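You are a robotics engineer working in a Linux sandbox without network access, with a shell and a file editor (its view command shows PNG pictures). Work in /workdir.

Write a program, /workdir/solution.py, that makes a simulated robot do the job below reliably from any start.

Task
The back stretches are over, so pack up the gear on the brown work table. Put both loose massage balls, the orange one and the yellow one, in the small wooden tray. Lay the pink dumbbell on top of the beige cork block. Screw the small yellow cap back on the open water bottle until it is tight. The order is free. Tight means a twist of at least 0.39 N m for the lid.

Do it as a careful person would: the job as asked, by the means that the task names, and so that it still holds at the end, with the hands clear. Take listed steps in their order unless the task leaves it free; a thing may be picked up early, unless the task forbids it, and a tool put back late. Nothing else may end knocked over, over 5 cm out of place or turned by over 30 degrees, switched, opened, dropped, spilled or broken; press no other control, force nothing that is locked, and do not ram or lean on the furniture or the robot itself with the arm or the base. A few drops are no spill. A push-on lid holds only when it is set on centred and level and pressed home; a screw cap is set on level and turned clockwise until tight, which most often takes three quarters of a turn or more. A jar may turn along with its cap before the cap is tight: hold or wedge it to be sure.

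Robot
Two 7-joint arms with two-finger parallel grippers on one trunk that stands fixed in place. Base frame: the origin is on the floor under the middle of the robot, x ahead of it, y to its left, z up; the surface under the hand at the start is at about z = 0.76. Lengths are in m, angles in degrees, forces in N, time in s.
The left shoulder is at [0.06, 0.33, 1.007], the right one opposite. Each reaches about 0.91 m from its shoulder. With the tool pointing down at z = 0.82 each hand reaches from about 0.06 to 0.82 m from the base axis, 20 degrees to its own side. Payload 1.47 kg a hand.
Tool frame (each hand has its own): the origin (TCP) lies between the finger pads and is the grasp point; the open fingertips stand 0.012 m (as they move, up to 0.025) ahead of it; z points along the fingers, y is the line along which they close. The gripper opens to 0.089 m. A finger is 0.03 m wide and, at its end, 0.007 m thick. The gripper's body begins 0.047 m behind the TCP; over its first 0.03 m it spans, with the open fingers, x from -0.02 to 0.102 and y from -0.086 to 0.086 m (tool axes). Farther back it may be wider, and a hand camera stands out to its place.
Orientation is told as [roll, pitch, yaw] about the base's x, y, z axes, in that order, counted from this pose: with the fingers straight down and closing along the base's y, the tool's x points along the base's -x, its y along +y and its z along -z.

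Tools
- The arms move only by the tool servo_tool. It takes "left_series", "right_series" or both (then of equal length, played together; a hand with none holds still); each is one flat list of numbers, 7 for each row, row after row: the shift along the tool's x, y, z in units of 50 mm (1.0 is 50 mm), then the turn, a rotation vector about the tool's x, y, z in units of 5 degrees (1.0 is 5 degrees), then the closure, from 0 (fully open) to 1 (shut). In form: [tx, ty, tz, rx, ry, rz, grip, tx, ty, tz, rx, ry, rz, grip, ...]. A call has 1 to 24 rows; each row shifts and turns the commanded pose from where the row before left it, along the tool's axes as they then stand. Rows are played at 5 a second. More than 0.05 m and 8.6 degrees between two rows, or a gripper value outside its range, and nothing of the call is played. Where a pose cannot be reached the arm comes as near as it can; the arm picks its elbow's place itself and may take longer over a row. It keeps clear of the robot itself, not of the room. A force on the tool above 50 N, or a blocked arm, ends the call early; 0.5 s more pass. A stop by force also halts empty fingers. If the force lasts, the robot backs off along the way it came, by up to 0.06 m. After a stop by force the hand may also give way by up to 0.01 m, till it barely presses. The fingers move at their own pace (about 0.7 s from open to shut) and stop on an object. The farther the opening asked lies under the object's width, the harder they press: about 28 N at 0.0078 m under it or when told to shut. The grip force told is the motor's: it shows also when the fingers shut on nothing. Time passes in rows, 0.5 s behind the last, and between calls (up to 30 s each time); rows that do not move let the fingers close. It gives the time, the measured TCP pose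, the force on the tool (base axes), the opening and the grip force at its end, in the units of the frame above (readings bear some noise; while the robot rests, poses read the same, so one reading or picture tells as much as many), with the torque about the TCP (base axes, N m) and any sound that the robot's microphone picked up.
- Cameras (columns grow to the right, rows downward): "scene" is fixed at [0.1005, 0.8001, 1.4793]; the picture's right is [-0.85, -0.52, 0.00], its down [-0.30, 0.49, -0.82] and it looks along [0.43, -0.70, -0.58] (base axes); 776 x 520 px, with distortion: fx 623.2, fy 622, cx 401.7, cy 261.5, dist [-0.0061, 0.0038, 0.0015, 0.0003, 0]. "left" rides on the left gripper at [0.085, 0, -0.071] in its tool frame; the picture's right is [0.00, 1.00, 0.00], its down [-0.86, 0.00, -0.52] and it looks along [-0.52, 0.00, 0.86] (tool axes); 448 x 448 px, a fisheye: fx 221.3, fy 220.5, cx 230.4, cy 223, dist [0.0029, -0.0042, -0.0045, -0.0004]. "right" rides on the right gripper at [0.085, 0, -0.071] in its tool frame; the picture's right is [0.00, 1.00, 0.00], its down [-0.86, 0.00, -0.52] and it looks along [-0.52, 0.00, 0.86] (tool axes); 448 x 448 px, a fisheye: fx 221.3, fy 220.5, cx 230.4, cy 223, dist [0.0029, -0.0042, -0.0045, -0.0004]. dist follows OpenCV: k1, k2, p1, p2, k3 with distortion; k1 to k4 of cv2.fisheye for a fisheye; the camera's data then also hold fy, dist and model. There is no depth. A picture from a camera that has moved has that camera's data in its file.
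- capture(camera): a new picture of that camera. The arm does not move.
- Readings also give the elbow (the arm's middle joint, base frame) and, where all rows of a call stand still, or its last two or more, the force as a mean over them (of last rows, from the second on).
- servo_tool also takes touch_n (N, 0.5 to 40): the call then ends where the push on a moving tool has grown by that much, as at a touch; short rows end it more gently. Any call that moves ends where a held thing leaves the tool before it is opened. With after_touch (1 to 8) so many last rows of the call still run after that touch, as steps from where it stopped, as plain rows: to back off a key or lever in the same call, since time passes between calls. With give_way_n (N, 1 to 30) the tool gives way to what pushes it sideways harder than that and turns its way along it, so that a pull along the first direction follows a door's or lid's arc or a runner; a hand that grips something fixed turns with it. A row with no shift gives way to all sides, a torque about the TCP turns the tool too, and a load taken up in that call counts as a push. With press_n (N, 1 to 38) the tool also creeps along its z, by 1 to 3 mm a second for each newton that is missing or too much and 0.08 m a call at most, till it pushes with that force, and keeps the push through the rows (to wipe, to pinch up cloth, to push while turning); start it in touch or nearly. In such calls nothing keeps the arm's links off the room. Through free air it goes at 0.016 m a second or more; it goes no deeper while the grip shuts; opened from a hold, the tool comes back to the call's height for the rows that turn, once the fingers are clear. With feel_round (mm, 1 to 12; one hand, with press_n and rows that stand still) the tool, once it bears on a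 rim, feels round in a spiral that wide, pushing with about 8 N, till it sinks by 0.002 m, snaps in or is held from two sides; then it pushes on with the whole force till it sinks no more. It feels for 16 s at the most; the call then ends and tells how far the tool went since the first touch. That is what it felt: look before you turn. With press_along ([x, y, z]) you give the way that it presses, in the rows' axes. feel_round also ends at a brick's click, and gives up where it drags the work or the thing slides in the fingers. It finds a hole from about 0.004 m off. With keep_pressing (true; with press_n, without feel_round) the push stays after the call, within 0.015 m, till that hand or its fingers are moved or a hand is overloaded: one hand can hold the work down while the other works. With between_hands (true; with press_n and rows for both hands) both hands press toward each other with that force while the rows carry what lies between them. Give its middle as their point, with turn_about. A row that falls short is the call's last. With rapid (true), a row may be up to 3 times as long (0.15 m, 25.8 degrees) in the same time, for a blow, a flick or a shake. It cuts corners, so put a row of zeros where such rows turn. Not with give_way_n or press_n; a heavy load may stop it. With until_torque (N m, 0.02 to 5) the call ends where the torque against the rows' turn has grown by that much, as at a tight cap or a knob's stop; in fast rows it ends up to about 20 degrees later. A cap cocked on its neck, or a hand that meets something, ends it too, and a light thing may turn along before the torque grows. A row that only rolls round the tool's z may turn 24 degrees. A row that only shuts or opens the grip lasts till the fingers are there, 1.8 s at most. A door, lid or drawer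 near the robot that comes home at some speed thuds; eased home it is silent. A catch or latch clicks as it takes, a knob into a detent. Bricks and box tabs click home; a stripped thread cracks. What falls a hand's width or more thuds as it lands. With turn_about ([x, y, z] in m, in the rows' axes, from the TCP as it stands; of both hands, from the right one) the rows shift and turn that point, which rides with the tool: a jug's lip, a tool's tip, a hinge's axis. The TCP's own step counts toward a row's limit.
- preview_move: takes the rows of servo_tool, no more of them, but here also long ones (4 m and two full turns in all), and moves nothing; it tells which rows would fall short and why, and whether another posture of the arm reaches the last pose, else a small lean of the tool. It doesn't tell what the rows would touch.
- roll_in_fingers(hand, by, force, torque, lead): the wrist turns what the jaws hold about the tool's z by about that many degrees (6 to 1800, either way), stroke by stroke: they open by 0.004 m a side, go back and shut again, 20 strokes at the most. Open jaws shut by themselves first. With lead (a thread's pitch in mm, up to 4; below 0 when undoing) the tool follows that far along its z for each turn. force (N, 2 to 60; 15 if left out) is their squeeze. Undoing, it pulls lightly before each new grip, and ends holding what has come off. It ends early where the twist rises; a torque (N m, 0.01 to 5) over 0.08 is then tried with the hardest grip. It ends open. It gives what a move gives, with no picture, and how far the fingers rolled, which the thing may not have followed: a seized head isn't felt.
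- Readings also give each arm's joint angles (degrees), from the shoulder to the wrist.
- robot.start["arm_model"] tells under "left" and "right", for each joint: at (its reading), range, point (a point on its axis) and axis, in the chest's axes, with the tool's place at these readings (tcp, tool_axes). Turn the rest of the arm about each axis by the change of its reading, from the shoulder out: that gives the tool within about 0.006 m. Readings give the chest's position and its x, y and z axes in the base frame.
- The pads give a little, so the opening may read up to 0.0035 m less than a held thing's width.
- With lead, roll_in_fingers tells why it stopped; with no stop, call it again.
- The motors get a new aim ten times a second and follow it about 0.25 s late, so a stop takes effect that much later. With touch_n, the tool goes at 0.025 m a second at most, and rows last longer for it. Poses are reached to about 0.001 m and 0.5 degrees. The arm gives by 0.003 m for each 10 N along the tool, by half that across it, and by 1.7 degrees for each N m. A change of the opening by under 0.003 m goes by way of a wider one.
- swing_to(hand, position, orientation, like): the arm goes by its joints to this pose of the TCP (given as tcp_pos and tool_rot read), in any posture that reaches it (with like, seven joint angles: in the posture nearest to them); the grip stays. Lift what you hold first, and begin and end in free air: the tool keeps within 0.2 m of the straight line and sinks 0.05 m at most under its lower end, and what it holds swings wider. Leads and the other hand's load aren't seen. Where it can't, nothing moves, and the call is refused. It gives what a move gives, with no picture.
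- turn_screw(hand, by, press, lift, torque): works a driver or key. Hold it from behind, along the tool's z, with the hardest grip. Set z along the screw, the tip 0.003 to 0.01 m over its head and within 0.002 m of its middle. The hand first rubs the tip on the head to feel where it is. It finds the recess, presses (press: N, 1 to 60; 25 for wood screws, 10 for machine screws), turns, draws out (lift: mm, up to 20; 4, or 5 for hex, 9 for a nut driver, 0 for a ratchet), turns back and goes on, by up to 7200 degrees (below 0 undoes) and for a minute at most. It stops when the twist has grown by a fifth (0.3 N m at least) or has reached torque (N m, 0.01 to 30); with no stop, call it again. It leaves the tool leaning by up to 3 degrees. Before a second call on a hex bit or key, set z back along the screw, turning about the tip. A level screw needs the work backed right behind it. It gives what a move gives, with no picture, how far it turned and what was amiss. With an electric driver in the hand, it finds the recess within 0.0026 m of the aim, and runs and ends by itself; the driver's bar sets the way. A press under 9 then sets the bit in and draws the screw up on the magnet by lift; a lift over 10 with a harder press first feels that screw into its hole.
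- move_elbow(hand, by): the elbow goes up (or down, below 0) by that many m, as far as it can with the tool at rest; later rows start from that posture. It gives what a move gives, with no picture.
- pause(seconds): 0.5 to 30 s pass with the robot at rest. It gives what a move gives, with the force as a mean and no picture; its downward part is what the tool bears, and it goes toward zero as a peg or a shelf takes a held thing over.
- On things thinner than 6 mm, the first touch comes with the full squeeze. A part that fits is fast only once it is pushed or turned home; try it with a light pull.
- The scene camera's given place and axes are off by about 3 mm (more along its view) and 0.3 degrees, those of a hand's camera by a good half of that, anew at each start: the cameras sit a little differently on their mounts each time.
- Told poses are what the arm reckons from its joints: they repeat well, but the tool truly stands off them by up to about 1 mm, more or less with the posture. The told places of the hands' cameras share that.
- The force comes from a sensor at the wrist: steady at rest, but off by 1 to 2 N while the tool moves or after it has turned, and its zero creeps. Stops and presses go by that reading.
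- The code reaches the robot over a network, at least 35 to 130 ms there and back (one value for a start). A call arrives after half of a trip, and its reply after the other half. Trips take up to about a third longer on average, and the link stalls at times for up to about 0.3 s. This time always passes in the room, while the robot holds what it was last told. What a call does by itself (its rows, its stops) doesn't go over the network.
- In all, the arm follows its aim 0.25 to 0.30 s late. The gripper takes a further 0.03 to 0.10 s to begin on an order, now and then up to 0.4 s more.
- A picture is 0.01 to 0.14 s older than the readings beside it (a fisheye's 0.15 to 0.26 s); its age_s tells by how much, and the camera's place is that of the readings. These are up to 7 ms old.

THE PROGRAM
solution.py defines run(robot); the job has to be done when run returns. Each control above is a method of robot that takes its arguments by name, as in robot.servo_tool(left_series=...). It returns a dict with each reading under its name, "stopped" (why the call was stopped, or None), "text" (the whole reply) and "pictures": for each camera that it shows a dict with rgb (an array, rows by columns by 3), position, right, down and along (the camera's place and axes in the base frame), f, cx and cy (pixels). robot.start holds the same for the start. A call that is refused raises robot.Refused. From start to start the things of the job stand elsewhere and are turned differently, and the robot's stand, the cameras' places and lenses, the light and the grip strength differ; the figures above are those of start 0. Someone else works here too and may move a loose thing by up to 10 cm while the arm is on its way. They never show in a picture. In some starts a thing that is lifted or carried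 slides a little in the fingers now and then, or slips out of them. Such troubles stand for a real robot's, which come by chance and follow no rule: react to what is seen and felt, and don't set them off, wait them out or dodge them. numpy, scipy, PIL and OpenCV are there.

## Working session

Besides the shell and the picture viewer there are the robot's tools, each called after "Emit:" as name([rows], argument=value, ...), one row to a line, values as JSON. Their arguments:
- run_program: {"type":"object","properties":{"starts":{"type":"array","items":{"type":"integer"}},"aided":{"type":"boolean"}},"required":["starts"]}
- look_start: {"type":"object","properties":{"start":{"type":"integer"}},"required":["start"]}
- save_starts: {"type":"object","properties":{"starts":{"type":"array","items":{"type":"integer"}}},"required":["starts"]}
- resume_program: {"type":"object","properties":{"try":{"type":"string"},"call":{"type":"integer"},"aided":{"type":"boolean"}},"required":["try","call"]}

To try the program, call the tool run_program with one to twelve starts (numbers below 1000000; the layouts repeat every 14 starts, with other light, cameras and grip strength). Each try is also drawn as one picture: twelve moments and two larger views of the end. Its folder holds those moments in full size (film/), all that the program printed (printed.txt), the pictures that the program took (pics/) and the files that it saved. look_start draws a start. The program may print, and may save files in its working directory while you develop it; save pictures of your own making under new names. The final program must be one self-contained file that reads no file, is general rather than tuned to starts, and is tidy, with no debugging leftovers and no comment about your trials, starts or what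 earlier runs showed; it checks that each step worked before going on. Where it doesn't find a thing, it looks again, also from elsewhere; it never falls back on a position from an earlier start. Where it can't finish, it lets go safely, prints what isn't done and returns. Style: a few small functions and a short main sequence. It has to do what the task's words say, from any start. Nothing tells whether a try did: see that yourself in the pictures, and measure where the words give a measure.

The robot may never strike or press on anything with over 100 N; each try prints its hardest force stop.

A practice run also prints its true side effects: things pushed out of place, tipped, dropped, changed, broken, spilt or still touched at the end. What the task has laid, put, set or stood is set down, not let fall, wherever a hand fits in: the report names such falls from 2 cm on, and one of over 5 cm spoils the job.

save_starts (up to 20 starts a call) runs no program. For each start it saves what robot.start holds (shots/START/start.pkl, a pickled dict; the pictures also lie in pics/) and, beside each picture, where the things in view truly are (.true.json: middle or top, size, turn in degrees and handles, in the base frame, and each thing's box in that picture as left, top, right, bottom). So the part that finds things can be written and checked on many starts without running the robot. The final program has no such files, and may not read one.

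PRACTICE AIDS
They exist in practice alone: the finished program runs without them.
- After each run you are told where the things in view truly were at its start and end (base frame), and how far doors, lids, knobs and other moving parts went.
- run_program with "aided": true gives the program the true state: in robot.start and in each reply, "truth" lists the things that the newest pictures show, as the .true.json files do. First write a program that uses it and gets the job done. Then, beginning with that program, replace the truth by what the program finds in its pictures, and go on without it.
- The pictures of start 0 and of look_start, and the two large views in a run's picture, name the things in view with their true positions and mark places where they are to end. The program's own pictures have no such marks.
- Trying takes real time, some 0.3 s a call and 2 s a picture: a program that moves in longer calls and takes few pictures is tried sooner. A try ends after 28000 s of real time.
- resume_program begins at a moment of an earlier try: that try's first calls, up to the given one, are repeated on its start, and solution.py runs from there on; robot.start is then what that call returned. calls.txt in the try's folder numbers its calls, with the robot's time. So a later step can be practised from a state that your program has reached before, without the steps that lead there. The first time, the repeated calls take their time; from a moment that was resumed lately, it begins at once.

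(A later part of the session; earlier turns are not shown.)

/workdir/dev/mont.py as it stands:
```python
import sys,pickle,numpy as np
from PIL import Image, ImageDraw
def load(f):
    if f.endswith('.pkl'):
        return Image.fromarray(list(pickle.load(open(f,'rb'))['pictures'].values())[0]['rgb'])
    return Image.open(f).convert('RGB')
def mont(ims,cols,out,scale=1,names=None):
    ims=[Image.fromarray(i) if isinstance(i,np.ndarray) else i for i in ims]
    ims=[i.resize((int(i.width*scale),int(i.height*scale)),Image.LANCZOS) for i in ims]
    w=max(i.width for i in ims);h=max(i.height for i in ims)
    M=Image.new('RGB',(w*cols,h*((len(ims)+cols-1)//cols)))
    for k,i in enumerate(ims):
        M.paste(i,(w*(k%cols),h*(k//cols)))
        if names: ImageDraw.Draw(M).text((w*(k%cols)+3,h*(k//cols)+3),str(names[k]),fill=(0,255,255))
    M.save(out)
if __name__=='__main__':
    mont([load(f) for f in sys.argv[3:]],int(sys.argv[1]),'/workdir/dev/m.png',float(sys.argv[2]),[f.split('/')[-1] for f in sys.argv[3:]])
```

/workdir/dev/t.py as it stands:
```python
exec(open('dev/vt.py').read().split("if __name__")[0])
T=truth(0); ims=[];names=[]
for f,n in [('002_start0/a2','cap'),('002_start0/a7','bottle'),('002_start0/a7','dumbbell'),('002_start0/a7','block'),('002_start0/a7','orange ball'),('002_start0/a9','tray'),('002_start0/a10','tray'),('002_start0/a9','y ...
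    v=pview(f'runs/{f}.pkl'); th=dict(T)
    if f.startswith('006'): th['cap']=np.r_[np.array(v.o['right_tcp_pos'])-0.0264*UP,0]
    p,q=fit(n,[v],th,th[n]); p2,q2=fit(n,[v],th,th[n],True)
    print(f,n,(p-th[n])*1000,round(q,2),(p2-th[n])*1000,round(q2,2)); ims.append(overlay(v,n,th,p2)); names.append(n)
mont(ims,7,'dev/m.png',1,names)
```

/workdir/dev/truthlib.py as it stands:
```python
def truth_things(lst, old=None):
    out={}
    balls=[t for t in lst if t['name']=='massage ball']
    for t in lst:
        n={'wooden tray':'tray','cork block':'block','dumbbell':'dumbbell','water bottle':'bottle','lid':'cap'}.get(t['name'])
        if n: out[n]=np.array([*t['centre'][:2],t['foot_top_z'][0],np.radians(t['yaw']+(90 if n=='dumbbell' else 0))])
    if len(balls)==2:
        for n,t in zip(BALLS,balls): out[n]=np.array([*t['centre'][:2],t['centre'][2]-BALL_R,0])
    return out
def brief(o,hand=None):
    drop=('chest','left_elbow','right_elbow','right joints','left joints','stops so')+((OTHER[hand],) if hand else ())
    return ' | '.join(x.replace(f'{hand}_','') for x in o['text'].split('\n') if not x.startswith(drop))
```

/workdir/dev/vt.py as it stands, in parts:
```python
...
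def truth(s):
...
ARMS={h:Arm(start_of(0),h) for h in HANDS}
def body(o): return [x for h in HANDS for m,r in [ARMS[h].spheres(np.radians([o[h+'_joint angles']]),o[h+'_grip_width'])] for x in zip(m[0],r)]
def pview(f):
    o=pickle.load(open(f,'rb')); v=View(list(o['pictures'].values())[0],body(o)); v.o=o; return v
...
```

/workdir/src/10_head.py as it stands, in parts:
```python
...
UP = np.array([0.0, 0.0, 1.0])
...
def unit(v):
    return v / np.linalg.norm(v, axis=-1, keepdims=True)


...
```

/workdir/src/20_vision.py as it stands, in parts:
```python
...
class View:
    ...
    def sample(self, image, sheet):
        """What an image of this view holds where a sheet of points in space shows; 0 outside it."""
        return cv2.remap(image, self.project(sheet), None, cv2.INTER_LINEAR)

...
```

```bash
cd /workdir; sed -i "s/^def body(o): return \[x for h in HANDS for/def body(o): return [x for h in HANDS if h+'_joint angles' in o for/" dev/vt.py; python3 dev/t.py
```

```text
002_start0/a2 cap [-2.49 -2.17  0.    0.  ] 0.9 [-1.45 -2.19 -1.85  0.  ] 0.9
002_start0/a7 bottle [-0.54 -3.09  0.    0.  ] 0.6 [-2.24 -3.04  3.29  0.  ] 0.62
002_start0/a7 dumbbell [  1.16  -3.47   0.   -13.54] 0.79 [-1.01 -5.05  3.01 -8.9 ] 0.79
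002_start0/a7 block [ 1.41 -0.99  0.    5.48] 0.86 [ 0.08 -4.38  6.78  1.6 ] 0.86
002_start0/a7 orange ball [ 1.   -2.67  0.    0.  ] 0.83 [ 1.58 -3.43  7.46  0.  ] 0.84
002_start0/a9 tray [  4.46  -2.76   0.   -21.57] 0.88 [  4.12  -2.8    0.31 -21.11] 0.88
002_start0/a10 tray [ 4.92 -1.54  0.   -7.47] 0.86 [ 5.07 -1.6  -0.08 -8.09] 0.86
002_start0/a9 yellow ball [ 2.18 -2.08  0.    0.  ] 0.88 [-2.92  0.75  4.22  0.  ] 0.91
006_start0/p019 bottle [-14.36  -3.89   0.     0.  ] 0.53 [30.73 12.91 -5.67  0.  ] 0.64
006_start0/p024 bottle [-0.74  0.2   0.    0.  ] 0.5 [17.96  6.97 -5.17  0.  ] 0.6
006_start0/p025 bottle [0.01 3.26 0.   0.  ] 0.64 [-18.4  -16.08 -14.24   0.  ] 0.0
006_start0/p015 bottle [-0.94  3.3   0.    0.  ] 0.58 [0.77 4.67 4.04 0.  ] 0.62
006_start0/p041 dumbbell [0.35 3.02 0.   2.38] 0.81 [ 1.29  4.83 -3.82 -1.43] 0.8
006_start0/p025 cap [-1.59  5.07  0.    0.  ] 0.38 [-8.32 -1.8  -8.97  0.  ] 0.43
```

View /workdir/dev/m.png

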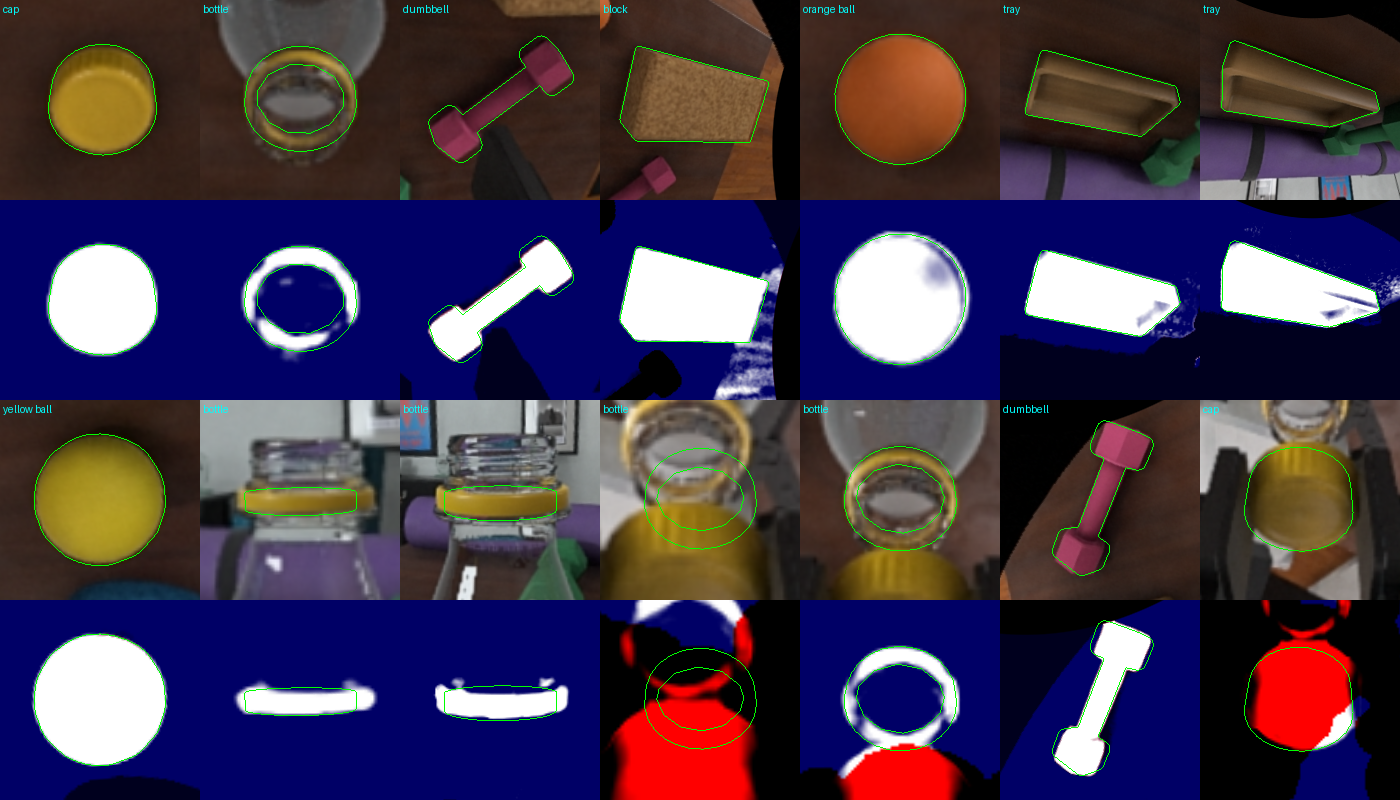

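View /workdir/start0/pics/000_scene.png

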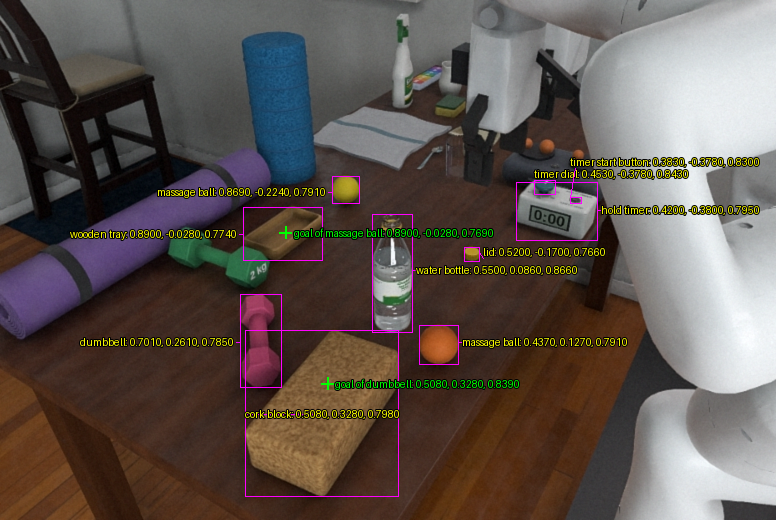

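```bash
cd /workdir; cat > dev/t.py <<'E'
exec(open('dev/vt.py').read().split("if __name__")[0])
T=truth(0); ims=[];names=[]
print(T)
import glob
for f in sorted(glob.glob('runs/006_start0/p*.pkl')):
    v=pview(f); cam=list(v.o['pictures'])[0]
    tt=truth_things(v.o.get('truth',[]))
    print(f,cam,v.position*1000,tt.get('bottle',0)*1000,tt.get('cap',0)*1000)
    if cam=='left':
        b=tt.get('bottle',T['bottle']); d=unit((b[:3]-v.position)*[1,1,0]); r=np.cross(d,UP)
        u,w=np.meshgrid(np.arange(-200,200)*.00015,np.arange(200,-200,-1)*.00015)
        sheet=b[:3]+u[...,None]*r+(w[...,None]+0.205)*UP
        im=v.sample(v.camera['rgb'],sheet).copy()
        for k in range(-30,31,5):
            x=int(200+k/.15); cv2.line(im,(x,390),(x,399),(0,255,0)); cv2.line(im,(0,x),(10 if k else 20,x),(0,255,0))
        ims.append(im); names.append(f[-8:])
mont(ims[:8],4,'dev/m.png',1,names)
E
python3 dev/t.py
```

```text
{'tray': array([ 0.89, -0.03,  0.76, -1.55]), 'dumbbell': array([0.7 , 0.26, 0.76, 2.36]), 'block': array([0.51, 0.33, 0.76, 1.66]), 'bottle': array([ 0.55,  0.09,  0.76, -1.87]), 'cap': array([ 0.52, -0.17,  0.76, -1.57]), 'orange ball': array([0.44, 0.13, 0.76, 0.  ]), 'yellow ball': array([ 0.87, -0.22,  0.76,  0.  ])}
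runs/006_start0/p006.pkl right [ 600.5 -143.4  917.1] [  550.     86.    760.  -1867.5] [  520.   -170.    760.  -1570.8]
runs/006_start0/p008.pkl right [ 600.9 -142.   854. ] [  550.     86.    760.  -1867.5] [  520.   -170.    760.  -1570.8]
runs/006_start0/p011.pkl right [ 601.  -141.5  856.4] [  550.     86.    760.  -1867.5] [  520.   -170.    760.  -1570.8]
runs/006_start0/p013.pkl right [ 600.4 -142.8  907.3] [  550.     86.    760.  -1867.5] [  520.   -171.    810.  -1570.8]
runs/006_start0/p015.pkl right [ 615.8  140.6 1102.5] [  550.     86.    760.  -1867.5] [  551.      86.    1005.   -1204.28]
runs/006_start0/p019.pkl left [409.4  38.9 969.9] [  550.     86.    760.  -1867.5] [  551.      86.    1005.   -1204.28]
runs/006_start0/p021.pkl left [481.8  63.4 967.6] [  550.     86.    760.  -1867.5] [  551.      86.    1005.   -1204.28]
runs/006_start0/p024.pkl left [481.3  62.9 967.8] [  550.     86.    760.  -1867.5] [  551.      86.    1005.   -1204.28]
runs/006_start0/p025.pkl right [ 616.   140.9 1102. ] [  550.     86.    760.  -1867.5] [  551.      86.    1005.   -1204.28]
runs/006_start0/p026.pkl scene [ 100.5  800.1 1479.3] [  550.     86.    760.  -1867.5] [  551.      86.    1005.   -1204.28]
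runs/006_start0/p028.pkl right [ 615.7  140.8 1081.7] [  550.     86.    760.  -1867.5] [  551.      86.     985.   -1204.28]
runs/006_start0/p029.pkl left [481.3  62.9 967.9] [  550.     86.    760.  -1867.5] [  551.      86.     985.   -1204.28]
runs/006_start0/p031.pkl right [ 615.3  141.3 1063.1] [  550.     86.    760.  -1867.5] [  550.      86.     966.   -1204.28]
runs/006_start0/p032.pkl left [481.4  62.7 968. ] [  550.     86.    760.  -1867.5] [  550.      86.     966.   -1204.28]
runs/006_start0/p034.pkl left [481.7  62.6 968.1] [  550.     86.    760.  -1867.5] [  550.      86.     966.   -1204.28]
runs/006_start0/p036.pkl left [481.4  62.9 968. ] [  550.     86.    760.  -1867.5] [550.    86.   964.   506.15]
runs/006_start0/p038.pkl left [481.3  62.8 968. ] [  550.     86.    760.  -1867.5] [550.   86.  964.  523.6]
runs/006_start0/p040.pkl left [481.3  62.8 968. ] [  550.     86.    760.  -1867.5] [550.    86.   964.   488.69]
runs/006_start0/p041.pkl right [ 636.8   93.5 1058.8] [  550.     86.    760.  -1867.5] [550.    86.   964.   488.69]
runs/006_start0/p042.pkl scene [ 100.5  800.1 1479.3] [  550.     86.    760.  -1867.5] [550.    86.   964.   488.69]
```

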